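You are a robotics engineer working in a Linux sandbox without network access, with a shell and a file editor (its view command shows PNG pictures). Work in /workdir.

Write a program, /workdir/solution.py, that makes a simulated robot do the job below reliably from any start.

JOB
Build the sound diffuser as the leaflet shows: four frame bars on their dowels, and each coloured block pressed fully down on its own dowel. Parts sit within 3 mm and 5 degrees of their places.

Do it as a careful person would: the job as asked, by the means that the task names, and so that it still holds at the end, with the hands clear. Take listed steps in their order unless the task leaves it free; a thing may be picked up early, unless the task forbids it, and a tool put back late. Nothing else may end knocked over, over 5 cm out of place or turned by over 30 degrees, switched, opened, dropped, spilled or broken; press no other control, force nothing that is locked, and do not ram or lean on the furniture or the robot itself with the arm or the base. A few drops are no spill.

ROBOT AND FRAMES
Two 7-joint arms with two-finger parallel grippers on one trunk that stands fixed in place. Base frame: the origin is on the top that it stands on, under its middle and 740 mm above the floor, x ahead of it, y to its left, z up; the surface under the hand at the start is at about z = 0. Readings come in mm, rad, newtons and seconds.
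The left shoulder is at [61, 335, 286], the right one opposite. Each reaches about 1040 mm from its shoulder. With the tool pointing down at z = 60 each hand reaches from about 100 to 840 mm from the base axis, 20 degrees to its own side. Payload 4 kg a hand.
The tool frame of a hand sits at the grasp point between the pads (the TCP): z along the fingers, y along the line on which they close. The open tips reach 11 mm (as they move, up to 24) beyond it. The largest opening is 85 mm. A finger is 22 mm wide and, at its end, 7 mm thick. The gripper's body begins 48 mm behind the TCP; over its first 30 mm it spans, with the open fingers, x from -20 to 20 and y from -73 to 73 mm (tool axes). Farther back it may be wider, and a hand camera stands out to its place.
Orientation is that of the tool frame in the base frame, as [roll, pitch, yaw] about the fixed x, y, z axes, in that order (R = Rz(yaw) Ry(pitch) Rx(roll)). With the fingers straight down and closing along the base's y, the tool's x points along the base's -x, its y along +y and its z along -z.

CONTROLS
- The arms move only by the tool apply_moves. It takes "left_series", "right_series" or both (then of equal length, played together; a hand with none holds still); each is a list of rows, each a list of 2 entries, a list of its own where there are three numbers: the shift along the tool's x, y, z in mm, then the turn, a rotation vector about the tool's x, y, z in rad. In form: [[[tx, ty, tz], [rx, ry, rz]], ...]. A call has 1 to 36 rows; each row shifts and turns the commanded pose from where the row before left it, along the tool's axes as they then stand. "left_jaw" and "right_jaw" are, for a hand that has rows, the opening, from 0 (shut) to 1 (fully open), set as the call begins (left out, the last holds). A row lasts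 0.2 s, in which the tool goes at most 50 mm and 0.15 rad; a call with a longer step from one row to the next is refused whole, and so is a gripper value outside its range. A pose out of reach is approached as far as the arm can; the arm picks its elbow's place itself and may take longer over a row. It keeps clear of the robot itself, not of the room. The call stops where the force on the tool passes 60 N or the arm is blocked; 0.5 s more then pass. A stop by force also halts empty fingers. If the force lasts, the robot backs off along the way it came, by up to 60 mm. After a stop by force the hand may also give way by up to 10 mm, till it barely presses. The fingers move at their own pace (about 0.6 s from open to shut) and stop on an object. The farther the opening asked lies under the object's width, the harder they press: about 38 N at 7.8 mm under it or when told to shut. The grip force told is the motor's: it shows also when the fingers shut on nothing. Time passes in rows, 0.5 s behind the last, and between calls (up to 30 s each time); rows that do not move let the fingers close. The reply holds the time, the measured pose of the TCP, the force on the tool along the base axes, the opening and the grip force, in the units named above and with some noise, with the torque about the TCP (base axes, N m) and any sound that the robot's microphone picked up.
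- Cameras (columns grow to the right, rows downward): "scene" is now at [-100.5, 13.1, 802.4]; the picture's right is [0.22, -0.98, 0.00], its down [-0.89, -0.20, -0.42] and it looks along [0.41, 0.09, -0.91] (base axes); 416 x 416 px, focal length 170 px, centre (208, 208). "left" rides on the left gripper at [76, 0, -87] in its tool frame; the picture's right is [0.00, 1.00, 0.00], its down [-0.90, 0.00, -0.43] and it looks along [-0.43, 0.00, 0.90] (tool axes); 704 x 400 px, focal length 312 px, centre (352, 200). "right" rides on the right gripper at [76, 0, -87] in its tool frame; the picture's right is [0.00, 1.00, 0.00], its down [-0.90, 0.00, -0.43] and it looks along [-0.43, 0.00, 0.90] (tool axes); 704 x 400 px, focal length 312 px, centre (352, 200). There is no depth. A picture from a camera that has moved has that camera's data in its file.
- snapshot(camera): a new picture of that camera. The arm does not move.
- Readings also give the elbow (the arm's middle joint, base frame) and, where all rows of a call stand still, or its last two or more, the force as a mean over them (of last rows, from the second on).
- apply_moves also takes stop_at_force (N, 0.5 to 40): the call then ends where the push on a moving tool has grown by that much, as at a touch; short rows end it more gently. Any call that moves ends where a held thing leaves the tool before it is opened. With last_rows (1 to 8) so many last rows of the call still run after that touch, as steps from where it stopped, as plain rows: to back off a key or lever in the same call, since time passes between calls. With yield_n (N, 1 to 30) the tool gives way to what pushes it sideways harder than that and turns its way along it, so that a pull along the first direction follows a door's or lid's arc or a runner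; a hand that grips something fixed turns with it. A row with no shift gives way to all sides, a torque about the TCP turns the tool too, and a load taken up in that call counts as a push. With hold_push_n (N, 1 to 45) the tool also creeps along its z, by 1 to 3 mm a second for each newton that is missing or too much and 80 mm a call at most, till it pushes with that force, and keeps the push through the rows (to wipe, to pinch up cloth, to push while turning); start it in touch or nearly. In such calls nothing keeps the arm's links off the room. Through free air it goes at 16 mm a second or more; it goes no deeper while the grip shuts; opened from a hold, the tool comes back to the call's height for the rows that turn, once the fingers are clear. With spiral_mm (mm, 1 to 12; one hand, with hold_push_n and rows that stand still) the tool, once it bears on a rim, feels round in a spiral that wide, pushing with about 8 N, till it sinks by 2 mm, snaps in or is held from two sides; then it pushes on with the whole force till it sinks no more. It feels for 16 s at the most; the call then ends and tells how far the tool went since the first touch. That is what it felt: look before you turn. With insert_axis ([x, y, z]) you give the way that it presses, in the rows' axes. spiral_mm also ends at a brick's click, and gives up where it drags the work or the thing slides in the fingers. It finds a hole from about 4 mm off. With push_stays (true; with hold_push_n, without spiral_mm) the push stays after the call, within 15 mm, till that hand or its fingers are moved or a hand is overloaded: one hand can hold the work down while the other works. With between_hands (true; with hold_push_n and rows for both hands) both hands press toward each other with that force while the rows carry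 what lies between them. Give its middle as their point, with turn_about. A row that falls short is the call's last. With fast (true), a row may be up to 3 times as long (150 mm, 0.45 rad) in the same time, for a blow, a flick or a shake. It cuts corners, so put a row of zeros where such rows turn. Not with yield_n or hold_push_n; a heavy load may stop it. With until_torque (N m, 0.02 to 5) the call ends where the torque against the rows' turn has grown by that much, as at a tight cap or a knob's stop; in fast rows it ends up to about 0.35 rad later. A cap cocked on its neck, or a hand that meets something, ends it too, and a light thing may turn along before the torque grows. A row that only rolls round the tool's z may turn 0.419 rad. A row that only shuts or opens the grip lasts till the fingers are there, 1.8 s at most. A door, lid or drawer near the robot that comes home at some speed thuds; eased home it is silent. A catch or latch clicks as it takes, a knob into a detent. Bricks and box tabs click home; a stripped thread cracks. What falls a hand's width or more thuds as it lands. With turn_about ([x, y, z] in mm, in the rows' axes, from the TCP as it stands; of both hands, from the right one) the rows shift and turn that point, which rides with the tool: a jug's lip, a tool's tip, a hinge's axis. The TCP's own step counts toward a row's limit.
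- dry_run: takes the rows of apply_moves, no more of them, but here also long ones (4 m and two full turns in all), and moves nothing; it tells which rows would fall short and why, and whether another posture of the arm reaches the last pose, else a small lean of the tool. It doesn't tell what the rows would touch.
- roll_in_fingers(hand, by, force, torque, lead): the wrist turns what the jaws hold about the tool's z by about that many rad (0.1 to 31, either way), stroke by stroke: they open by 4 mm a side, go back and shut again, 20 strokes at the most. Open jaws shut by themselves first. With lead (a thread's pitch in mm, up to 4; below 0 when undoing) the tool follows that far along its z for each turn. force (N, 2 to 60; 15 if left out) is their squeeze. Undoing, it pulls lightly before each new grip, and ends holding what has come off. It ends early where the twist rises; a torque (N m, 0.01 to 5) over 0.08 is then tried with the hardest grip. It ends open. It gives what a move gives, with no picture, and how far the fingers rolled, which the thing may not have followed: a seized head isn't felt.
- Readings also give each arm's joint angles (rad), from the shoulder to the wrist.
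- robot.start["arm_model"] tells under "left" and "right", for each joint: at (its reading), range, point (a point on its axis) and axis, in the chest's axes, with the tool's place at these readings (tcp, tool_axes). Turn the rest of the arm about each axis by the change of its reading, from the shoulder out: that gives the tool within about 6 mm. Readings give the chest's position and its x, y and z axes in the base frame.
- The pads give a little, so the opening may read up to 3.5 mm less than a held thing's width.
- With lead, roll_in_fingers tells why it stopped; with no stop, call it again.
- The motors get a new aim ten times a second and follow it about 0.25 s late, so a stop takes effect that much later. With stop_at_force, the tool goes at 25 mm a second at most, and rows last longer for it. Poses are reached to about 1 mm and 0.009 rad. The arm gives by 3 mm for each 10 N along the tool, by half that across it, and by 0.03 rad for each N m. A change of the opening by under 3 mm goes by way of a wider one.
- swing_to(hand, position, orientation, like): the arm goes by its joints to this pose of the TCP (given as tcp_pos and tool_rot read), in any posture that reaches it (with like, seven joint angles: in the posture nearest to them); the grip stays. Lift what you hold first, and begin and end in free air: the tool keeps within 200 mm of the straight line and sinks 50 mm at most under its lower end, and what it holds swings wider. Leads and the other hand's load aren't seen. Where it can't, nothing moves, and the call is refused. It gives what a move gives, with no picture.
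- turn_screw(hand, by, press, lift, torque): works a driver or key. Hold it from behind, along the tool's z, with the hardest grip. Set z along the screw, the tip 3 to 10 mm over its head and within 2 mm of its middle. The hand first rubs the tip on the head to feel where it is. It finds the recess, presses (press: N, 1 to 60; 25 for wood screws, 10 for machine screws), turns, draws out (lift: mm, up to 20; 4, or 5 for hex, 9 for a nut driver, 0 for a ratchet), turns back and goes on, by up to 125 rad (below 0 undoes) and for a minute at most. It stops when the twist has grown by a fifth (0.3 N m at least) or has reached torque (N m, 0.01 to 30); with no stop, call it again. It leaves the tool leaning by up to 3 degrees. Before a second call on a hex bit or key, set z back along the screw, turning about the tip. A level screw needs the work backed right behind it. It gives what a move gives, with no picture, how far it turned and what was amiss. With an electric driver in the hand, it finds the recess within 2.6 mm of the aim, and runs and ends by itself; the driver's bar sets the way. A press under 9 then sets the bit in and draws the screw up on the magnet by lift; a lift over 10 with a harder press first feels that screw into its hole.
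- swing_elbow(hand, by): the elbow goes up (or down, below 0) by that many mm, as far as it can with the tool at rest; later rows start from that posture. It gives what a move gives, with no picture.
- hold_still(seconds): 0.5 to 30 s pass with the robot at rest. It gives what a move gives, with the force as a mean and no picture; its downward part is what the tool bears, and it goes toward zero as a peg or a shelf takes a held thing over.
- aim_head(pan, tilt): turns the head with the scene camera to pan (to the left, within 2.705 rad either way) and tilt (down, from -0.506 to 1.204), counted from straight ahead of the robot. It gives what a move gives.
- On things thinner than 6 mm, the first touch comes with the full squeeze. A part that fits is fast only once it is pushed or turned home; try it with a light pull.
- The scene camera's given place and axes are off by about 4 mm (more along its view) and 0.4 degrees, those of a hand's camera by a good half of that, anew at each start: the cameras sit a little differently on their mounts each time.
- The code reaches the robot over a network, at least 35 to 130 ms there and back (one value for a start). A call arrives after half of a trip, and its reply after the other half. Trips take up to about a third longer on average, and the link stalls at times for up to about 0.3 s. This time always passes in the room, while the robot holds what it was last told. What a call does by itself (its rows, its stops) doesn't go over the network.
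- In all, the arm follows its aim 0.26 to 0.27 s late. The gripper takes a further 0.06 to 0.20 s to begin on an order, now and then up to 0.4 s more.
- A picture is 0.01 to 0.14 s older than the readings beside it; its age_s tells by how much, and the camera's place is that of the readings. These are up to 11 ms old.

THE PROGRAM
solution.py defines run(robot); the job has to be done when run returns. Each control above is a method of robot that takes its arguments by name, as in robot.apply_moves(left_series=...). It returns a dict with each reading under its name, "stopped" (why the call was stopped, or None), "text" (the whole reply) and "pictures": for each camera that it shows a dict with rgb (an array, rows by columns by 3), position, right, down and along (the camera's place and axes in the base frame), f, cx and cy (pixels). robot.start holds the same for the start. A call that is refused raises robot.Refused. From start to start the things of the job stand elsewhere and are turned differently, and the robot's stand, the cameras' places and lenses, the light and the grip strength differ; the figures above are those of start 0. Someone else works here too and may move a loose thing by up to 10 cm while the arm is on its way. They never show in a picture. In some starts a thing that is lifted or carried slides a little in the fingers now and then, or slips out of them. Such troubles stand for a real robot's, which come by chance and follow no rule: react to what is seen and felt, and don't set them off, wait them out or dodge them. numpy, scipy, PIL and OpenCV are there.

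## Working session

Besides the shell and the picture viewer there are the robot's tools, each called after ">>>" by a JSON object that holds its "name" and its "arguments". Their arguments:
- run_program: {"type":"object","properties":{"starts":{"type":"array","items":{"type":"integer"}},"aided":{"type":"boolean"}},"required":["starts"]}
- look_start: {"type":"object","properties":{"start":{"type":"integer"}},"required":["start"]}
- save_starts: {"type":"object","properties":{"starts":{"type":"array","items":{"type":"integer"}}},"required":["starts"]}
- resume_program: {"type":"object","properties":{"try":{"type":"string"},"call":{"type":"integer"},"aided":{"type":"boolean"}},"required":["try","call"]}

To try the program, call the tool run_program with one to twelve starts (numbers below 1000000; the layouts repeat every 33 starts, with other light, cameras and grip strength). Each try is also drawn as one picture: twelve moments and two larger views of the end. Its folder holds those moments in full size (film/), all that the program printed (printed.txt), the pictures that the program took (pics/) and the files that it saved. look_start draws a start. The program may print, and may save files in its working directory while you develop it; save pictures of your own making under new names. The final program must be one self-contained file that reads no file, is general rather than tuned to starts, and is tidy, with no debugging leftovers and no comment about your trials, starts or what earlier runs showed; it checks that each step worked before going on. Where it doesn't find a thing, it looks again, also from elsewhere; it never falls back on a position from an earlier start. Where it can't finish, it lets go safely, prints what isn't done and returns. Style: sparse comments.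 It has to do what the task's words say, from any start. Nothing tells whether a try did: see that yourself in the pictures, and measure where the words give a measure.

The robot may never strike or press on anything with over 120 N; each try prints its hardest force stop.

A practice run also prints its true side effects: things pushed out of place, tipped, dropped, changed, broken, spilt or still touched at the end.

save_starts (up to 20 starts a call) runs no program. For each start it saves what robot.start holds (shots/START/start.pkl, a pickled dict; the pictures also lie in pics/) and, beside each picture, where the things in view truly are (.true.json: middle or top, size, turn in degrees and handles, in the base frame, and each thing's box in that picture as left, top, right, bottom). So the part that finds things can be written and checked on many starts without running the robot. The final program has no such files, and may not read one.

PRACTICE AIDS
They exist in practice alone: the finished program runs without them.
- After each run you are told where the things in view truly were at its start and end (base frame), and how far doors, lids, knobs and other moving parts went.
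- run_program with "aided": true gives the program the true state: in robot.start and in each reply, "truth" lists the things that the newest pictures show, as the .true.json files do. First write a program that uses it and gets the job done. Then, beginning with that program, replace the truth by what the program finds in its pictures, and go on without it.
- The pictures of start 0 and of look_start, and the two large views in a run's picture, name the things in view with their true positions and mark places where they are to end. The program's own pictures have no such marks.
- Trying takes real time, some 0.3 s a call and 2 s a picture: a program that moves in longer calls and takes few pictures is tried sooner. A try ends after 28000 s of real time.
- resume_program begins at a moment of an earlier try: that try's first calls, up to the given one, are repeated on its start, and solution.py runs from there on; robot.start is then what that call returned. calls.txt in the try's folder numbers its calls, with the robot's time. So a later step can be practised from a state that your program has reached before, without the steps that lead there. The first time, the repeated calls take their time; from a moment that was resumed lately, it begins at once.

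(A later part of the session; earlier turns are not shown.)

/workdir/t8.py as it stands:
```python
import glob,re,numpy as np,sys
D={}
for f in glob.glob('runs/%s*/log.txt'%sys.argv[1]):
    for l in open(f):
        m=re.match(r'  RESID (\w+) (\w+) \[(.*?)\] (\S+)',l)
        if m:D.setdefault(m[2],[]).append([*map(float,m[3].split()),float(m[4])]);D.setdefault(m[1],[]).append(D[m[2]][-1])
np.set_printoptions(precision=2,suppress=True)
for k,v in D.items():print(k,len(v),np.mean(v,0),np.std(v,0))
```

View /workdir/tmp/m.png

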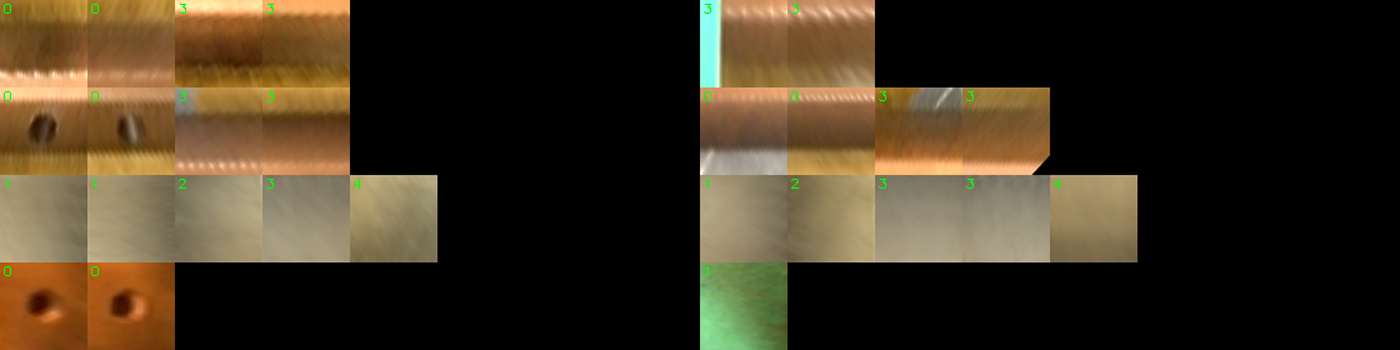

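```bash
cd /workdir && grep -B34 "black part did not" runs/015_start14/log.txt | grep -v " pic" | sed -e 's/  */ /g' | cut -c1-110; cat runs/015*/log.txt | grep -E "seated" | sed -e 's/  */ /g' | paste - - | cut -c1-150; grep -c tap runs/015*/log.txt;  python t8.py 015
```

```text
 part [ 0.33 -0.33 0. ] 0.27 0.99
 mv 1001.3 r [ 515.3 -311.2 155.7] e [0.4 0.5 1.9] [-4. -4. 7.] F [0.7, 0.2, 0.4] w 51.9 q3 -0.37 
 mv 1003.4 r [ 514.6 -312. 117.7] e [0.4 1. 1.8] [-4. -2. 7.] F [-0.2, -0.4, 0.1] w 51.9 q3 -0.35 
 mv 1005.1 r [ 514.6 -312. 117.7] e [0.3 0.9 2.7] [-4. -4. 7.] F [-0.5, -0.1, 1.1] w 36.0 q3 -0.35 
 mv 1006.9 r [ 514.6 -312. 262.6] e [0.7 0.4 2.4] [-4. -4. 7.] F [0.8, -0.6, -1.1] w 36.0 q3 -0.41 
 mv 1010.5 r [340.6 -11.1 262.6] e [-2.7 1.6 1.5] [-0. -5. 9.] F [0.1, -0.4, -0.3] w 36.0 q3 -0.3 
 held [-0.32 -0.23 -0.32] [ 0.56 -0.05 0.08] 1.0 1.0 
 board [-0.1 1.25 0.62] 0.22 0.91 392
 mv 1011.7 r [341.8 -11.3 247.9] e [-2.3 1.7 1.7] [ 2. -1. 3.] F [0.5, -0.5, -0.2] w 36.0 q3 -0.3 
 held [-0.05 -0.04 -0.09] [ 0.04 -0. -0.02] 1.0 1.0 
 board [-0.02 -0.2 0.41] -0.05 0.9 392
 mv 1013.4 r [343.9 -13.4 233.8] e [-2.4 1.2 1.6] [ 2. -1. 3.] F [0.1, -0.8, -1.0] w 36.0 q3 -0.3 
 mv 1014.1 r [344. -13.2 229.9] e [-2.9 0.8 2.5] [ 2. -1. 3.] F [0.2, -0.6, -0.6] w 36.0 q3 -0.3 
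 mv 1014.9 r [344.2 -13. 226.6] e [-2. 1.7 1.8] [ 2. -1. 5.] F [-0.1, -0.3, -0.7] w 36.0 q3 -0.3 
 off [ 0.59 0.46 -0.14]
 mv 1018.5 r [344. -13.1 151.6] e [-1.1 1.6 -1.2] [2. 1. 3.] F [-0.7, -0.2, -1.1] w 36.0 q3 -0.3 
 mv 1019.4 r [343. -13.4 144.8] e [0. 2.3 3.5] [1. 1. 3.] F [-1.3, -0.8, 6.1] w 36.0 q3 -0.29 
 down 7.76 [-1.3, -0.8, 6.1]
 mv 1021.9 r [343. -13.4 239.6] e [-2.2 0.5 1.4] [ 2. -1. 3.] F [0.3, 0.0, -1.0] w 36.0 q3 -0.32 
 mv 1022.7 r [341.7 -11.3 247.6] e [-2.5 0.3 1.7] [ 2. -1. 6.] F [0.1, 0.8, -0.3] w 36.0 q3 -0.32 
 held [-0.43 0.28 0.29] [-0.16 -0.1 0.01] 1.0 1.0 
 board [-0.05 -0.08 0.47] 0.05 0.91 391
 mv 1024.3 r [344.3 -11.8 234.2] e [-2.2 1.2 1.4] [ 2. -1. 4.] F [0.1, -0.5, -0.9] w 36.0 q3 -0.32 
 mv 1025.1 r [344.2 -12.2 230.4] e [-1.8 0.4 2.1] [ 2. -1. 4.] F [-0.3, 0.5, -0.4] w 36.0 q3 -0.31 
 mv 1025.9 r [344. -12.1 227.2] e [-1.6 0.3 1.6] [ 2. -1. 4.] F [0.0, -0.3, -1.4] w 36.0 q3 -0.31 
 off [ 0.59 -0.34 -0.14]
 mv 1029.6 r [343.8 -12. 152.2] e [-2.3 0.6 2.8] [ 2. -1. 6.] F [0.0, -0.2, -1.5] w 36.0 q3 -0.29 
 mv 1030.6 r [344.1 -12.1 141.2] e [-1.9 0.8 6.7] [-2. -1. 4.] F [-0.3, -1.7, 5.3] w 36.0 q3 -0.28 
 down 6.96 [-0.3, -1.7, 5.3]
 mv 1033.2 r [344.1 -12.1 239.9] e [-1.2 0.1 2.2] [ 2. -1. 4.] F [-0.4, -0.3, -0.7] w 36.0 q3 -0.3 
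SETBACK the black part did not go onto its dowel
 seated 0 [-0.27 -0.03 -0.33] 0.48 0.92 0.87 86	 seated 1 [-0.13 -0.7 -0.18] 0.91 1.0 1.0 86
 seated 3 [ 0.23 -0.21 -0.05] 0.53 0.93 0.93 82	 seated 0 [ 0.19 -0.02 -0.9 ] 1.02 0.97 0.89 92
 seated 1 [-0.13 0.29 -1.73] 2.11 0.99 0.95 88	 seated 3 [ 0.14 0.13 -1.49] 1.82 0.95 0.87 83
 seated 2 [-0.14 -0.3 -1.21] 2.11 0.97 0.93 74	 seated 0 [ 0.34 0. -0.07] 0.43 1.0 0.99 64
 seated 1 [0.04 0.11 0.52] 0.56 1.0 1.0 69	 seated 3 [-0.03 -0.2 -0.93] 1.11 0.92 0.61 44
 seated 2 [0.12 0.01 0.3 ] 0.38 0.97 0.67 92	 seated 5 [-0.01 0.13 2.09] 2.09 1.0 1.0 27
 seated 6 [-0.43 0.15 0.44] 0.63 0.91 0.91 70	 seated 4 [ 0.03 -0.23 2.6 ] 2.6 0.93 0.93 45
 seated 7 [ 0.22 0.01 -0.05] 0.16 1.0 0.63 32	 seated 9 [-0.02 -0.07 0.79] 0.84 0.97 0.97 63
 seated 8 [-0.31 -0.02 0.66] 0.66 0.93 0.93 46	 seated 10 [ 0.1 -0.11 1.43] 1.43 0.95 0.95 74
 seated 11 [ 0.05 -0.34 0.75] 1.19 0.9 0.92 122	 seated 12 [-0.04 -0.16 2.4 ] 2.47 0.96 0.92 105
 seated 13 [ 0.08 -0.2 0.81] 1.08 1.0 1.0 96	 seated 14 [ 0.21 -0.52 -0.23] 0.93 0.95 0.9 85
 seated 15 [-0.15 0.23 0.8 ] 1.1 0.99 0.96 140	 seated 16 [-0.07 -0.11 0.26] 0.46 0.97 0.96 194
 seated 17 [ 0.33 -0.27 1.7 ] 2.2 0.93 0.91 173	
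runs/015_start11/log.txt:26
runs/015_start14/log.txt:11
bar 7 [ 0.29 -0.01 -0.27  0.  ] [0.49 0.4  0.66 0.  ]
left 8 [ 0.22 -0.01  0.01  0.  ] [0.4  0.51 0.67 0.  ]
right 13 [-0.11  0.12 -0.09  0.  ] [0.52 0.55 0.53 0.  ]
white 3 [-0.31 -0.24 -0.04  0.  ] [0.44 0.88 0.25 0.  ]
orange 4 [0.12 0.16 0.06 0.  ] [0.08 0.11 0.28 0.  ]
teal 4 [-0.27  0.49 -0.17  0.  ] [0.61 0.33 0.75 0.  ]
black 3 [-0.1  -0.13  0.43  0.  ] [0.33 0.57 0.36 0.  ]
```

```bash
cd /workdir && wc -l src/* && cat src/a_geom.py src/b_view.py
```

```text
  212 src/a_geom.py
  125 src/b_view.py
  167 src/c_find.py
  199 src/d_scene.py
  235 src/e_plan.py
  162 src/f_rig.py
  513 src/g_job.py
 1613 total
"""Builds the sound diffuser tile: frame bars first, then the blocks from the shortest to the tallest."""
import copy
import functools
import itertools
import math

import cv2
import numpy as np
from scipy import ndimage
from scipy.spatial.transform import Rotation

PI = math.pi
HANDS = ("left", "right")

# The kit, in mm. PATTERN is the leaflet's view from above, with the board's label at the bottom.
PATTERN = (("black", "orange", "teal", "white"),
           ("white", "teal", None, "black"),
           ("teal", "black", "orange", "teal"),
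           ("orange", None, "white", "orange"))
SIZE = {"bar": (168, 18, 18), "white": (36, 36, 35), "orange": (36, 36, 60), "teal": (36, 36, 85),
        "black": (36, 36, 110), "board": (187, 187, 20)}
STEPS = ("bar", "white", "orange", "teal", "black")
PITCH = 37.4
BAR_PLACE = (-9.1, 84.3)
BAR_HOLES = (-54.7, 54.7)
BOARD_TOP, DOWEL_TOP, DOWEL_RADIUS = 20.0, 30.0, 3.4
BLOCK_CHAMFER, BEVEL = 1.5, 0.5

# The robot, in mm.
SHOULDER = {"left": np.array([60.0, 330.0, 286.0]), "right": np.array([60.0, -330.0, 286.0])}
UPPER_ARM, FOREARM, WRIST = 420.8, 314.4, 309.5
CAMERA_PLACE = {"left": (75.8, 0.0, -86.6), "right": (75.7, 0.0, -88.4)}
CAMERA_TILT = 0.4449


def pose(at=(0, 0, 0), turn=(0, 0, 0)):
    T = np.eye(4)
    T[:3, :3] = Rotation.from_rotvec(turn).as_matrix()
    T[:3, 3] = at
    return T


def flat(x, y, z, yaw):
    return pose((x, y, z), (0, 0, yaw))


def inv(T):
    out = np.eye(4)
    out[:3, :3] = T[:3, :3].T
    out[:3, 3] = -T[:3, :3].T @ T[:3, 3]
    return out


def carry(T, points):
    return np.asarray(points, float) @ T[:3, :3].T + T[:3, 3]


def yaw_of(T):
    return math.atan2(T[1, 0], T[0, 0])


def wrap(angle, period=2 * PI):
    return (angle + period / 2) % period - period / 2


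def gap(A, B):
    return float(np.linalg.norm(A[:3, 3] - B[:3, 3]))


def angle(A, B):
    return float(Rotation.from_matrix(A[:3, :3].T @ B[:3, :3]).magnitude())


CORNERS = np.array(list(itertools.product((-1.0, 1.0), repeat=3)))


class Box:
    """A box with its middle and axes at T. A part's holes open toward its -z."""

    def __init__(self, T, size, kind=None):
        self.T, self.size, self.kind = T, np.array(size, float), kind

    def at(self, T):
        return Box(T, self.size, self.kind)

    @property
    def middle(self):
        return self.T[:3, 3]

    @property
    def top(self):
        return float(self.corners()[:, 2].max())

    @property
    def bottom(self):
        return float(self.corners()[:, 2].min())

    def corners(self, grow=0.0):
        return carry(self.T, CORNERS * (self.size / 2 + grow))

    def distance(self, points):
        q = np.abs(carry(inv(self.T), points)) - self.size / 2
        return np.linalg.norm(np.maximum(q, 0), axis=-1) + np.minimum(q.max(-1), 0)

    def hides(self, eye, points, grow=0.0):
        back = inv(self.T)
        origin = carry(back, eye)
        ray = carry(back, points) - origin + 1e-9
        a, b = (-self.size / 2 - grow - origin) / ray, (self.size / 2 + grow - origin) / ray
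        enter, leave = np.minimum(a, b).max(-1), np.maximum(a, b).min(-1)
        return (enter < leave) & (enter < 1) & (leave > 0)

    def surface(self, step, centred=False):
        """The corners or the centres of a grid's cells on the faces, and normals as long as each point's area."""
        points, normals = [], []
        for axis, sign in itertools.product(range(3), (-1, 1)):
            lines = [np.linspace(-s / 2, s / 2, math.ceil(s / step) + 1) for s in self.size]
            lines = [(line[1:] + line[:-1]) / 2 if centred else line for line in lines]
            lines[axis] = [sign * self.size[axis] / 2]
            face = np.stack(np.meshgrid(*lines), -1).reshape(-1, 3)
            area = self.size.prod() / self.size[axis] / len(face)
            points.append(carry(self.T, face))
            normals.append(np.tile(sign * area * self.T[:3, axis], (len(face), 1)))
        return np.vstack(points), np.vstack(normals)

    def edges(self, eye, step):
        """Points on the edges that face the eye, their directions, and which lie on the outline."""
        half, local = self.size / 2, carry(inv(self.T), eye)
        near = np.linalg.norm(local) < 200
        points, tangents, outline = [], [], []
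        for (axis, i, j), si, sj in itertools.product(((0, 1, 2), (1, 0, 2), (2, 0, 1)), (-1, 1), (-1, 1)):
            faces = (si * local[i] > half[i], sj * local[j] > half[j])
            cut = BLOCK_CHAMFER * (j == 2 and sj > 0) if self.kind in STEPS[1:] else BEVEL
            slope = si * local[i] + sj * local[j] > half[i] + half[j] - cut
            if all(faces):
                insets = [(0, cut), (cut, 0)] if near and cut > 1 else [(cut / 2, cut / 2)]
            else:
                insets = [(0, cut) if faces[0] != slope else (cut, 0)] * any(faces)
            along = np.linspace(-half[axis] + 3, half[axis] - 3, max(3, round(self.size[axis] / step)))
            for di, dj in insets:
                line = np.zeros((len(along), 3))
                line[:, axis], line[:, i], line[:, j] = along, si * (half[i] - di), sj * (half[j] - dj)
                points.append(line)
                tangents.append(np.tile(self.T[:3, axis], (len(along), 1)))
                outline.append(np.full(len(along), not all(faces)))
        return carry(self.T, np.vstack(points)), np.vstack(tangents), np.concatenate(outline)


def span(x, y, z):
    return Box(pose([np.mean(r) for r in (x, y, z)]), [abs(r[1] - r[0]) for r in (x, y, z)])


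def strut(a, b, width, thickness):
    """A box from a to b whose width lies level or, for a strut in the plane x = 0, along x."""
    a, b = np.asarray(a, float), np.asarray(b, float)
    z = (b - a) / np.linalg.norm(b - a)
    x = np.array([1.0, 0, 0]) if abs(z[0]) < 1e-6 else np.array([-z[1], z[0], 0]) / math.hypot(z[0], z[1])
    T = pose((a + b) / 2)
    T[:3, :3] = np.column_stack([x, np.cross(z, x), z])
    return Box(T, (width, thickness, np.linalg.norm(b - a)))


def tip_reach(width):
    """How far the fingertips lie beyond the TCP at this opening."""
    return math.sqrt(57.0 ** 2 - (width / 2 - 5.5) ** 2) - 32.9


def fingers(width):
    """The fingers and their links, in the tool frame."""
    y, tip = width / 2, tip_reach(width)
    out = []
    for s in (-1, 1):
        out += [span((-11, 11), (s * y, s * (y + 7.5)), (tip - 38, tip)),
                span((-11, 11), (s * (y + 7), s * (y + 14)), (tip - 40, tip - 6)),
                strut((0, s * (y + 7), tip - 38), (0, s * 13, -88), 39, 13),
                strut((0, s * (y + 5), tip - 43), (0, s * (y + 30), tip - 50), 27, 11),
                strut((0, s * (y + 26), tip - 45), (0, s * (56 + 0.14 * width), tip - 102), 27, 13)]
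    return out


HAND_BODY = (span((-20, 20), (-40, 40), (-80, -48)), span((-38, 38), (-40, 40), (-330, -78)),
             span((-57, -35), (-20, 20), (-126, -79)), span((35, 96), (-23, 23), (-120, -76)))
HEAD_POLE = span((-75, 42), (-45, 45), (0, 190))


def kit_places():
    """Each part's place on the board, in the order of the leaflet's steps."""
    places = [Box(flat(0, 0, 0, k * PI / 2) @ flat(*BAR_PLACE, BOARD_TOP + 9, 0), SIZE["bar"], "bar")
              for k in range(4)]
    for kind, (row, col) in itertools.product(STEPS, np.ndindex(4, 4)):
        if PATTERN[row][col] == kind:
            T = flat((col - 1.5) * PITCH, (1.5 - row) * PITCH, BOARD_TOP + SIZE[kind][2] / 2, 0)
            places.append(Box(T, SIZE[kind], kind))
    return places


def holes(part):
    offsets = BAR_HOLES if part.kind == "bar" else (0.0,)
    return carry(part.T, [(x, 0, -part.size[2] / 2) for x in offsets])


PLACES = kit_places()
PLATE = Box(flat(0, 0, BOARD_TOP / 2, 0), SIZE["board"], "board")

TABLE = span((-2000, 2000), (-2000, 2000), (-200, 0))
STANCES = [pose(turn=turn) for turn in ((0, 0, 0), (0, PI / 2, 0), (0, -PI / 2, 0), (PI / 2, 0, 0), (-PI / 2, 0, 0),
                                        (PI, 0, 0))]


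def standing(kind, stance, x, y, yaw):
    height = abs(stance[2, :3]) @ SIZE[kind]
    return Box(flat(x, y, height / 2, yaw) @ stance, SIZE[kind], kind)

# Colours as (log G, log G/B, log R/G) relative to the table's: mean, spreads, correlations (12, 13, 23).
COLOURS = {
#COL#
}
OTHER_COLOUR = 0.02


def log_colour(rgb):
    r, g, b = np.moveaxis(np.log(cv2.GaussianBlur(rgb, (0, 0), 0.7).astype(np.float32) + 4), -1, 0)
    return np.stack([g, g - b, r - g], -1)


def colour_odds(rgb, table):
    """For each colour class, how likely each pixel belongs to it."""
    colour, density = log_colour(rgb) - table, {}
    for name, (mean, spread, (ab, ac, bc)) in COLOURS.items():
        cov = np.outer(spread, spread) * np.array([[1, ab, ac], [ab, 1, bc], [ac, bc, 1]])
        off = cv2.transform(colour - np.float32(mean), np.linalg.inv(np.linalg.cholesky(cov)))
        off[..., 2] *= (rgb[..., 0] < 248) | (off[..., 2] > 0)
        d2 = cv2.transform(off * off, np.ones((1, 3)))
        density[name] = np.float32(0.07 / math.sqrt(np.linalg.det(cov))) * cv2.pow(1 + d2 / 7, -5)
    density["white"] += np.float32(20) * ((rgb[..., 1] > 240) & (rgb[..., 2] > 205))
    total = sum(density.values()) + OTHER_COLOUR
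    return {name: d / total for name, d in density.items()}


def sample(image, pixels, outside=0):
    """The image at (column, row) positions, counted from the picture's corner."""
    shape = pixels.shape[:-1]
    grid = (pixels.reshape(-1, 2) - 0.5).astype(np.float32)
    count = len(grid)
    grid = np.vstack([grid, np.zeros((512 - count % 512, 2), np.float32)]).reshape(-1, 512, 2)
    out = cv2.remap(image, grid, None, cv2.INTER_LINEAR, borderValue=outside)
    return out.reshape(-1, *image.shape[2:])[:count].reshape(*shape, *image.shape[2:])


class Camera:
    """What has been learnt about a hand camera: how it sits on its mount and how it renders the table."""

    def __init__(self, hand):
        self.error = np.eye(4)
        self.table = None
        self.mount = pose(CAMERA_PLACE[hand], (0, -CAMERA_TILT, 0)) @ pose(turn=(0, 0, PI / 2))


class View:
    """A hand camera's picture, with the robot's own parts masked out."""

    def __init__(self, picture, camera, width, links):
        self.camera = camera
        self.rgb = np.ascontiguousarray(picture["rgb"])
        self.image = self.rgb.astype(np.float32)
        self.f, self.centre = picture["f"], np.array([picture["cx"], picture["cy"]])
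        self.given = pose(picture["position"])
        self.given[:3, :3] = Rotation.from_matrix(
            np.column_stack([picture[k] for k in ("right", "down", "along")])).as_matrix()
        self.tool = self.given @ inv(camera.mount)
        grippers = [finger.at(self.tool @ finger.T) for finger in fingers(width)]
        self.clear = (1 - self.cover(links, 4)) * (1 - self.cover(grippers, 2.5))
        self._odds = None

    @property
    def T(self):
        return self.given @ self.camera.error

    @property
    def eye(self):
        return self.T[:3, 3]

    @property
    def odds(self):
        if self._odds is None:
            self._odds = colour_odds(self.rgb, self.camera.table)
        return self._odds

    def project(self, points, T=None):
        q = carry(inv(self.T if T is None else T), points)
        return q[..., :2] / np.maximum(q[..., 2:], 1.0) * self.f + self.centre

    def shows(self, points, blockers=()):
        """Which points lie in the picture, hidden neither by the robot nor by the blockers."""
        pixels = self.project(points)
        seen = (sample(self.clear, pixels) > 0.99) & (abs(pixels - self.centre) < self.centre - 4).all(-1)
        for box in blockers:
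            if seen.any():
                seen[seen] = ~box.hides(self.eye, points[seen], 1.5)
        return seen

    def cover(self, boxes, grow=0.0):
        mask = np.zeros(self.rgb.shape[:2], np.float32)
        for box in boxes:
            points = Box(box.T, box.size + 2 * grow).surface(60)[0]
            points = points[carry(inv(self.T), points)[:, 2] > 12]
            if len(points) > 2:
                hull = cv2.convexHull(np.round((self.project(points) - 0.5) * 4).astype(np.int32))
                cv2.fillConvexPoly(mask, hull, 1.0, cv2.LINE_8, 2)
        return mask


def table_colour(views):
    points = np.stack(np.meshgrid(np.arange(90, 480, 6.0), np.arange(-260, 460, 6.0), [0.0]), -1).reshape(-1, 3)
    colours = []
    for view in views:
        pixels = view.project(points)
        colours.append(sample(log_colour(view.rgb), pixels)[sample(view.clear, pixels) > 0.99])
    colours = np.vstack(colours)
    middle = np.median(colours, 0)
    return np.median(colours[np.abs(colours - middle) @ (0, 1, 3) < 0.3], 0).astype(np.float32)


def arm_links(model, reading):
    """Boxes round the links of both arms, from their joint readings."""
    links = [HEAD_POLE]
    for hand in HANDS:
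        arm, T, joints = model[hand], pose(reading["chest position"]), []
        for at, point, axis, q in zip(arm["at"], arm["point"], arm["axis"], reading[hand + "_joint angles"]):
            joints.append(carry(T, point))
            T = T @ pose(point) @ pose(turn=np.multiply(axis, q - at)) @ pose(np.negative(point))
        foot = joints[0] * (1, 1, 0)
        for turn in (0, PI / 4):
            links.append(Box(flat(*foot[:2], 170, turn), (78, 78, 340)))
        links.append(strut(joints[1], joints[3], 110, 100))
    return links
```

```bash
cd /workdir && cat src/c_find.py src/d_scene.py
```

```text
TABLE_AREA = ((-10.0, 650.0), (-540.0, 700.0))
CELL = 3.0
ON_TABLE = (20, 20, 0, 0, 0, 0.5)


def ground_grid(area):
    return np.stack(np.meshgrid(np.arange(*area[0], CELL), np.arange(*area[1], CELL), [0.0]), -1)[:, :, 0]


def around(point, radius):
    return [(max(c - radius, low), min(c + radius, high)) for c, (low, high) in zip(point, TABLE_AREA)]


def occupancy(views, kinds, heights, grid):
    """How well the pictures agree that these colours fill the column over each cell."""
    agree, doubt = 0, 0.4
    for view in views:
        own = sum(view.odds[k] for k in kinds)
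        hiding = sum(view.odds[k] for k in STEPS if k not in kinds)
        evidence = np.dstack([own, 1 - own - 0.85 * hiding]) * view.clear[..., None]
        column = np.array([sample(evidence, view.project(grid + (0, 0, z))) for z in heights])
        against = column[..., 1].max(0)
        agree, doubt = agree + column[..., 0].mean(0) * (1 - against), doubt + against
    return agree / (agree + doubt)


def footprints(filled, grid, length, width, least):
    """Places for a rectangle in an occupancy map that score at least so much, best first, as (x, y, yaw)."""
    radius = math.ceil((math.hypot(length, width) / 2 + 12) / CELL)
    y, x = np.mgrid[-radius:radius + 1, -radius:radius + 1] * CELL
    period = PI / 2 if length == width else PI
    yaws = np.linspace(0, period, math.ceil(period * length / 9), endpoint=False)
    scores = []
    for yaw in yaws:
        c, s = math.cos(yaw), math.sin(yaw)
        out = np.maximum(abs(c * x + s * y) - length / 2, abs(c * y - s * x) - width / 2)
        inside, ring = np.clip(-out / CELL, 0, 1), np.clip(np.minimum(out, 11 - out) / CELL, 0, 1)
        kernel = np.float32(inside / inside.sum() - ring / ring.sum())
        scores.append(cv2.filter2D(filled, -1, kernel))
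    best, which = np.max(scores, 0), np.argmax(scores, 0)
    while best.max() > least:
        cell = np.unravel_index(best.argmax(), best.shape)
        yaw = yaws[which[cell]]
        yield (*grid[cell][:2], yaw)
        best[Box(flat(*grid[cell], yaw), (1.5 * length, 1.5 * width, 1)).distance(grid) < 0] = 0


class Shape:
    """Rigidly joined boxes and bare dowels, in their own frame."""

    def __init__(self, boxes, dowels=()):
        self.boxes, self.dowels = boxes, np.reshape(dowels, (-1, 3))

    def edges(self, T, view, blockers):
        """Visible edge points and directions in the shape's frame, and which are on dowels."""
        eye = carry(inv(T), view.eye)
        step = max(4.0, np.linalg.norm(eye) / 60)
        lines = [box.edges(eye, step) + (np.array(i),) for i, box in enumerate(self.boxes)]
        turns = np.arange(10) * PI / 5
        spokes = np.column_stack([np.cos(turns), np.sin(turns), 0 * turns])
        for dowel in self.dowels:
            top = np.array([*dowel[:2], DOWEL_TOP])
            lines.append((top + DOWEL_RADIUS * spokes, np.cross((0, 0, 1), spokes), None, -1))
        points, tangents = (np.vstack([line[i] for line in lines]) for i in (0, 1))
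        owner = np.concatenate([np.full(len(line[0]), line[3]) for line in lines])
        keep = view.shows(carry(T, points), blockers)
        for i, box in enumerate(self.boxes):
            keep &= (owner == i) | ~box.hides(eye, points, 1.0 if i else -1.0)
        return points[keep], tangents[keep], owner[keep] < 0


def plain(part):
    return Shape([part.at(np.eye(4))])


def assembly(filled):
    dowels = [hole for i, place in enumerate(PLACES) if i not in filled for hole in holes(place)]
    return Shape([PLATE] + [PLACES[i] for i in filled], dowels)


def find_edges(view, points, tangents, dowel, reach):
    """For model edge points: the picture's normals, the offsets to the nearest edges (px), their strengths."""
    pixels = view.project(points)
    along = view.project(points + tangents) - pixels
    along /= np.linalg.norm(along, axis=1, keepdims=True) + 1e-9
    normal = np.column_stack([-along[:, 1], along[:, 0]])
    reach = np.maximum(1.2, reach * view.f / np.linalg.norm(points - view.eye, axis=1))[:, None]
    steps = np.arange(-math.ceil(reach.max() * 1.4) - 1, math.ceil(reach.max() * 1.4) + 1.1, 0.5)
    line = pixels[:, None] + steps[:, None] * normal[:, None]
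    profile = sum(sample(view.image, line + side * along[:, None]) for side in (-0.8, 0, 0.8)) / 3
    change = (profile[:, 2:] - profile[:, :-2]) / np.sqrt(profile.mean((1, 2), keepdims=True) + 20)
    slope = np.where(dowel[:, None], np.maximum(-change.sum(2), 0) / math.sqrt(3), np.linalg.norm(change, axis=2))
    middle, steps = slope[:, 1:-1], steps[2:-2]
    peaks = (middle >= slope[:, :-2]) & (middle > slope[:, 2:])
    score = peaks * np.sqrt(middle) * np.exp(-(steps / reach) ** 2)
    rows, best = np.arange(len(points)), score.argmax(1)
    before, peak, after = (slope[rows, best + i] for i in range(3))
    offset = steps[best] + 0.25 * np.clip((after - before) / np.maximum(2 * peak - before - after, 1e-6), -1, 1)
    return normal, offset, np.clip(peak * (score.max(1) > 0) - 0.15, 0, 1), reach[:, 0]


def refine(T, shape, views, blockers=(), freedom=ON_TABLE, reaches=(6, 4, 2.5, 1.5, 1), camera=None):
    """Moves the shape till its edges meet those in the pictures. Gives the pose and the share of edges met.

    freedom holds the expected errors along and about the shape's axes; with camera, its mount is fitted too.
    """
    scale = np.array([*freedom, *((2.5,) * 3 + (0.005,) * 3 if camera else (0,) * 6)], float)
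    moved, support, count = np.zeros(12), 0.0, 0
    visible = []
    for i, reach in enumerate(reaches):
        if i in (0, 2):
            visible = [(view, *shape.edges(T, view, blockers)) for view in views]
        rows = []
        for view, points, tangents, dowel in (v for v in visible if len(v[1])):
            world = carry(T, points)
            normal, offset, strength, width = find_edges(view, world, tangents @ T[:3, :3].T, dowel, reach)
            q = carry(inv(view.T), world)
            pull = np.column_stack([normal, -(normal * q[:, :2]).sum(1) / q[:, 2]]) * view.f / q[:, 2:]
            own = pull @ view.T[:3, :3].T @ T[:3, :3]
            rows.append(np.column_stack([own, np.cross(points, own), -pull, -np.cross(q, pull), offset,
                                         strength * np.where(dowel, reach < 3, 1), width]))
        if not rows:
            return T, 0.0, 0
        rows = np.vstack(rows)
        slopes, (offset, strength, width) = rows[:, :12] * scale, rows[:, 12:].T
        step = np.zeros(12)
        for narrowing in (0.8, 0.5, 0.4):
            weight = strength / (1 + ((offset - slopes @ step) / (narrowing * width)) ** 2)
            step = np.linalg.solve((slopes.T * weight) @ slopes + np.eye(12), (slopes.T * weight) @ offset - moved)
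        moved += step
        support = float(np.mean((abs(offset - slopes @ step) < 0.8 * width) * np.minimum(1, 3 * strength)))
        step, count = step * scale, len(rows)
        T = T @ pose(step[:3], step[3:6])
        if camera:
            camera.error = camera.error @ pose(step[6:9], step[9:])
    return T, support, count


def colour_match(part, views, blockers=()):
    """How much of the part's visible surface has its colour, and how much of the rim just outside it."""
    inner = Box(part.T, part.size - 5).surface(7)
    inside, outside = [], []
    for view in views:
        points = inner[0][((view.eye - inner[0]) * inner[1]).sum(1) > 0]
        rim, _, outline = Box(part.T, part.size + 9).edges(view.eye, 7)
        for found, spots in ((inside, points), (outside, rim[outline])):
            found.extend(sample(view.odds[part.kind], view.project(spots))[view.shows(spots, blockers)])
    return (float(np.mean(inside)), float(np.mean(outside))) if len(inside) > 12 and outside else (0.0, 0.0)


def unexplained(view, kind, known):
    """Above 0 where the picture has this colour and no known thing accounts for it, below 0 where it lacks it."""
    odds = view.odds[kind] - 0.5
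    hidden = view.cover([box for box in known if box.kind in STEPS]) * (odds < 0)
    return odds * view.clear * (1 - 0.6 * hidden) * (1 - view.cover([box for box in known if box.kind == kind], 2))


def coverage(part, poses, view, image, step):
    """For each pose, the sum of the image over the part's silhouette."""
    points, normals = part.at(np.eye(4)).surface(step, centred=True)
    local = inv(view.T) @ np.asarray(poses)
    turn = local[:, :3, :3].transpose(0, 2, 1)
    q = points @ turn + local[:, None, :3, 3]
    area = np.maximum(-(q * (normals @ turn)).sum(-1), 0) / np.maximum(q[..., 2], 20) ** 3
    return (area * sample(image, view.project(q, np.eye(4)))).sum(1)


LEAFLET_SIZE, LEAFLET_LEAN = (40.0, 424.0, 320.0), 0.35


def find_leaflets(views):
    """Boxes round the standing leaflets: a long white foot with white leaning back over it."""
    grid, half = ground_grid(((380, 680), (-700, 1100))), round(LEAFLET_SIZE[1] / 2 / CELL)

    def whiteness(heights):
        seen = sum(sample(np.dstack([v.odds["white"] * v.clear, v.clear]), v.project(grid + (z * LEAFLET_LEAN, 0, z)))
                   for v in views for z in heights)
        return seen[..., 0] / (seen[..., 1] + 0.1), seen[..., 1] > 0.9

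    white, seen = whiteness((2,))
    foot = cv2.filter2D(white, -1, np.float32([[-1] * 5 + [0] + [1] * 5]) / 5)
    foot = foot * (whiteness(range(10, 200, 20))[0] > 0.25) - np.float32(0.15) * seen
    shifts, scores, found = range(-12, 13), [], []
    for shift in shifts:
        line = cv2.line(np.zeros((2 * half + 1, 25), np.float32), (12 + shift, 0), (12 - shift, 2 * half), 1.0)
        scores.append(cv2.filter2D(foot, -1, line / line.sum(), borderType=cv2.BORDER_CONSTANT) - 0.001 * abs(shift))
    score, which = np.max(scores, 0), np.argmax(scores, 0)
    while score.max() > 0.04 and len(found) < 2:
        cell = np.unravel_index(score.argmax(), score.shape)
        T = flat(*grid[cell], shifts[which[cell]] / half) @ pose(turn=(0, LEAFLET_LEAN, 0))
        found.append(Box(T @ pose((LEAFLET_SIZE[0] / 2, 0, LEAFLET_SIZE[2] / 2)), LEAFLET_SIZE))
        score[abs(grid[..., 1] - grid[cell][1]) < LEAFLET_SIZE[1]] = 0
    return found


def behind(leaflets, part):
    places = [carry(inv(leaflet.T), part.middle) + (leaflet.size[0] / 2, 0, 0) for leaflet in leaflets]
    return any(x > -15 and abs(y) < LEAFLET_SIZE[1] / 2 + 5 for x, y, _ in places)


def dowel_marks(T, views, blockers):
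    """How plainly a dowel's top shows on each of the 16 block positions."""
    marks = np.zeros((4, 4))
    for row, col in np.ndindex(4, 4):
        dowel, seen = Shape([], [((col - 1.5) * PITCH, (1.5 - row) * PITCH, 0)]), []
        for view in views:
            points, tangents, on_dowel = dowel.edges(T, view, blockers)
            if len(points):
                _, offset, strength, reach = find_edges(view, carry(T, points), tangents @ T[:3, :3].T, on_dowel, 1)
                seen.extend(strength * (abs(offset) < reach))
        marks[row, col] = np.mean(seen) if seen else np.nan
    return marks


def orient_board(T, views, blockers):
    """Turns the board's frame so that its two empty positions lie as in the leaflet. Gives the margin too."""
    marks = dowel_marks(T, views, blockers)
    marks = np.nan_to_num(marks / np.nanmedian(marks), nan=0.5)
    empty = np.array([[kind is None for kind in row] for row in PATTERN])
    misfit = [marks[np.rot90(empty, k)].mean() for k in range(4)]
    return T @ flat(0, 0, 0, int(np.argmin(misfit)) * PI / 2), float(np.diff(np.sort(misfit))[0])


def find_board(views, filled=(), area=TABLE_AREA):
    """The board's pose up to a quarter turn, or None."""
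    grid = ground_grid(area)
    kinds = {"board"} | {PLACES[i].kind for i in filled}
    for x, y, yaw in footprints(occupancy(views, kinds, (BOARD_TOP,), grid), grid, *SIZE["board"][:2], 0.35):
        return refine(flat(x, y, 0, yaw), Shape([PLATE]), views)[0]
    return None


def rests(part):
    """Whether the part lies or stands flat on the table."""
    return abs(part.T[2, :3]).max() > 0.99999 and abs(part.bottom) < 0.2


def fit_part(part, views, blockers, reaches=(6, 4, 2.5, 1.5), rim=1.0):
    """Fits a loose part to the pictures. Gives it with how well it matches, from 0 to 1."""
    upward = abs(part.T[2, :3]) > 0.7
    freedom = (*np.where(upward, 0, 20), *np.where(upward, 0.5, 0))
    if not rests(part):
        freedom = np.multiply((1, 1, 1, 0.015, 0.015, 0.015), len(views))
    T, support, _ = refine(part.T, plain(part), views, blockers, freedom, reaches)
    inside, outside = colour_match(part.at(T), views, blockers)
    return part.at(T), support * max(0.0, inside - rim * outside)


def in_sight(part, views, blockers):
    points = part.surface(20)[0]
    return any(view.shows(points, blockers).mean() > 0.7 for view in views)


def overlap(a, b):
    return gap(a.T, b.T) < 200 and b.distance(a.surface(9)[0]).min() < -4


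def on_table(views, kind, stance, grid):
    """Where a part may rest on the table in this stance, the likeliest first."""
    length, width, height = abs(stance[:3, :3] @ SIZE[kind]).round()
    filled = occupancy(views, [kind], (2, height / 2, height - 2), grid)
    for x, y, yaw in footprints(filled, grid, length, width, 0.15):
        yield standing(kind, stance, x, y, yaw)


def tumbled(views, kind, known, near):
    """Where a part may lean on other things or lie on them, round the given boxes."""
    images = [cv2.GaussianBlur(unexplained(view, kind, known), (0, 0), 1.5) for view in views]
    grid = ground_grid(TABLE_AREA)[::2, ::2]
    cells = np.array([grid + (0, 0, z) for z in (15, 35, 60, 90, 125)])
    votes = sum(sample(image, view.project(cells)) for view, image in zip(views, images))
    votes = ndimage.gaussian_filter(votes, (0, 1.2, 1.2))
    votes *= np.min([box.distance(cells[0]) for box in near], 0) < 70
    part, rng = Box(np.eye(4), SIZE[kind], kind), np.random.default_rng(0)
    while votes.max() > 0.3:
        seed = cells[np.unravel_index(votes.argmax(), votes.shape)]
        votes[np.linalg.norm(cells - seed, axis=-1) < 55] = 0
        sights = sorted((np.linalg.norm(view.eye - seed), i) for i, view in enumerate(views) if view.shows(seed[None]))
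        solid = [TABLE] + [box for box in known if box.distance(seed) < part.size.max()]
        poses = np.array([pose(seed)] * 20)
        for spread, swing in ((12, 2), (12, 0.6), (9, 0.4), (7, 0.25), (5, 0.15), (3, 0.1), (2, 0.06), (1.5, 0.03)):
            trials = np.repeat(poses, 20, 0)
            trials[:, :3, :3] = trials[:, :3, :3] @ Rotation.from_rotvec(rng.normal(0, swing, (400, 3))).as_matrix()
            trials[:, :3, 3] += rng.normal(0, spread, (400, 3))
            trials = np.vstack([poses, trials])
            points = part.surface(30)[0] @ trials[:, :3, :3].transpose(0, 2, 1) + trials[:, None, :3, 3]
            score = 15 * len(sights[:6]) * np.min([box.distance(points).min(1) for box in solid], 0).clip(max=0)
            for distance, i in sights[:6]:
                score += distance ** 2 * coverage(part, trials, views[i], images[i], 10)
            poses = trials[np.argsort(-score)[:20]]
        yield part.at(poses[0])


def find_parts(views, wanted, known, leaflets, near=()):
    """The loose parts in the pictures. wanted gives their number by kind; known things are no candidates.

    With near, the boxes round which a part may have fallen, they are sought in any pose, else only upright.
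    """
    grid, candidates = ground_grid(TABLE_AREA), []
    for kind, count in wanted.items():
        searches = [(on_table(views, kind, STANCES[0], grid), count + 7)]
        if near and kind not in ("bar", "white"):
            searches.append((on_table(views, kind, STANCES[1], grid), count + 7))
        if near:
            searches.append((itertools.islice(tumbled(views, kind, known, near), count + 4), count + 2))
        for parts, limit in searches:
            free = (p for p in parts if not behind(leaflets, p) and not any(overlap(p, box) for box in known))
            candidates += [fit_part(part, views, known) for part in itertools.islice(free, limit)]
    found = []
    for part, match in sorted(candidates, key=lambda c: -c[1] - 0.12 * rests(c[0])):
        if match > 0.1 and sum(p.kind == part.kind for p in found) < wanted[part.kind]:
            if not any(overlap(part, box) for box in found):
                part, match = fit_part(part, views, [*known, *found], (4, 2.5, 1.5))
                part.match = match  #D
                if match > 0.27:
                    found.append(part)
    return found


def sides(part):
    """The poses that look the same but for where the holes are."""
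    return [part.at(part.T @ stance) for stance in STANCES if abs(abs(stance[:3, :3]) @ part.size - part.size).max() < 2]


def hole_sight(part, view, blockers):
    """How large each of the part's holes would appear."""
    ray = view.eye - holes(part)
    distance = np.linalg.norm(ray, axis=1)
    facing = -ray @ part.T[:3, 2] / distance
    return view.shows(holes(part), blockers) * (facing > 0.3) * facing * (300 / distance) ** 2


def hole_mark(part, views, blockers):
    """How much darker than the face round them the part's holes appear, and how well they were seen."""
    spokes = np.array([(math.cos(a), math.sin(a), 0) for a in np.arange(12) * PI / 6]) @ part.T[:3, :3].T
    marks, weights = [], []
    for view in views:
        for hole, weight in zip(holes(part), hole_sight(part, view, blockers)):
            disc, ring = (sample(view.image, view.project(hole + r * spokes)).sum(-1) for r in (2.2, 7))
            marks.append(1 - disc.mean() / (np.median(ring) + 1))
            weights.append(weight)
    return np.average([0.1, *marks], weights=[0.15, *weights]), sum(weights)


def fit_held(held, view, known):
    """How the part sits in the fingers, where it may have slid or turned, and the share of its edges met."""
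    image, closing = np.maximum(unexplained(view, held.kind, known), -0.15), abs(held.T[1, :3]) > 0.7
    guesses = [(0, 0, 0.7, 0.002)] + [(slide, tilt, 5, swing) for slide in range(-24, 29, 4) for tilt, swing in
                                      ((0, 0.002), (0, 0.1), (0.14, 0.1), (-0.14, 0.1), (0.3, 0.1), (-0.3, 0.1))]
    poses, measures = [], []
    for slide, tilt, give, swing in guesses:
        guess = view.tool @ pose((0, 0, 12), (0, tilt, 0)) @ pose((0, 0, slide - 12)) @ held.T
        freedom = (*np.where(closing, 1, give), *np.where(closing, swing, 0.008))
        T, support, count = refine(guess, plain(held), [view], known, freedom, (3, 2, 1.3, 0.9, 0.6))
        poses.append(inv(view.tool) @ T)
        shift = carry(poses[-1] @ inv(held.T), (0, 0, 12)) - (0, 0, 12)
        doubt = (0.11 * (give > 1) + 0.2 * swing + 0.15 * angle(poses[-1], held.T)
                 + 0.01 * abs(shift[0]) + 0.002 * max(0, -shift[2]))
        measures.append((support, count, coverage(held, [T], view, image, 6)[0], doubt))
    support, count, covered, doubt = np.transpose(measures)
    edges = (support - 0.44) * (0.55 + 0.45 * count / max(count.max(), 1))
    best = np.argmax(edges + 0.27 * covered / max(covered.max(), 1e-6) - doubt)
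    note("  held", holes(held.at(poses[best])).mean(0) - holes(held).mean(0), Rotation.from_matrix((poses[best] @ inv(held.T))[:3, :3]).as_rotvec(degrees=True), support[0], support[best], "SLIP" * int(best > 0))  #D
    return held.at(poses[best]), support[best]
```

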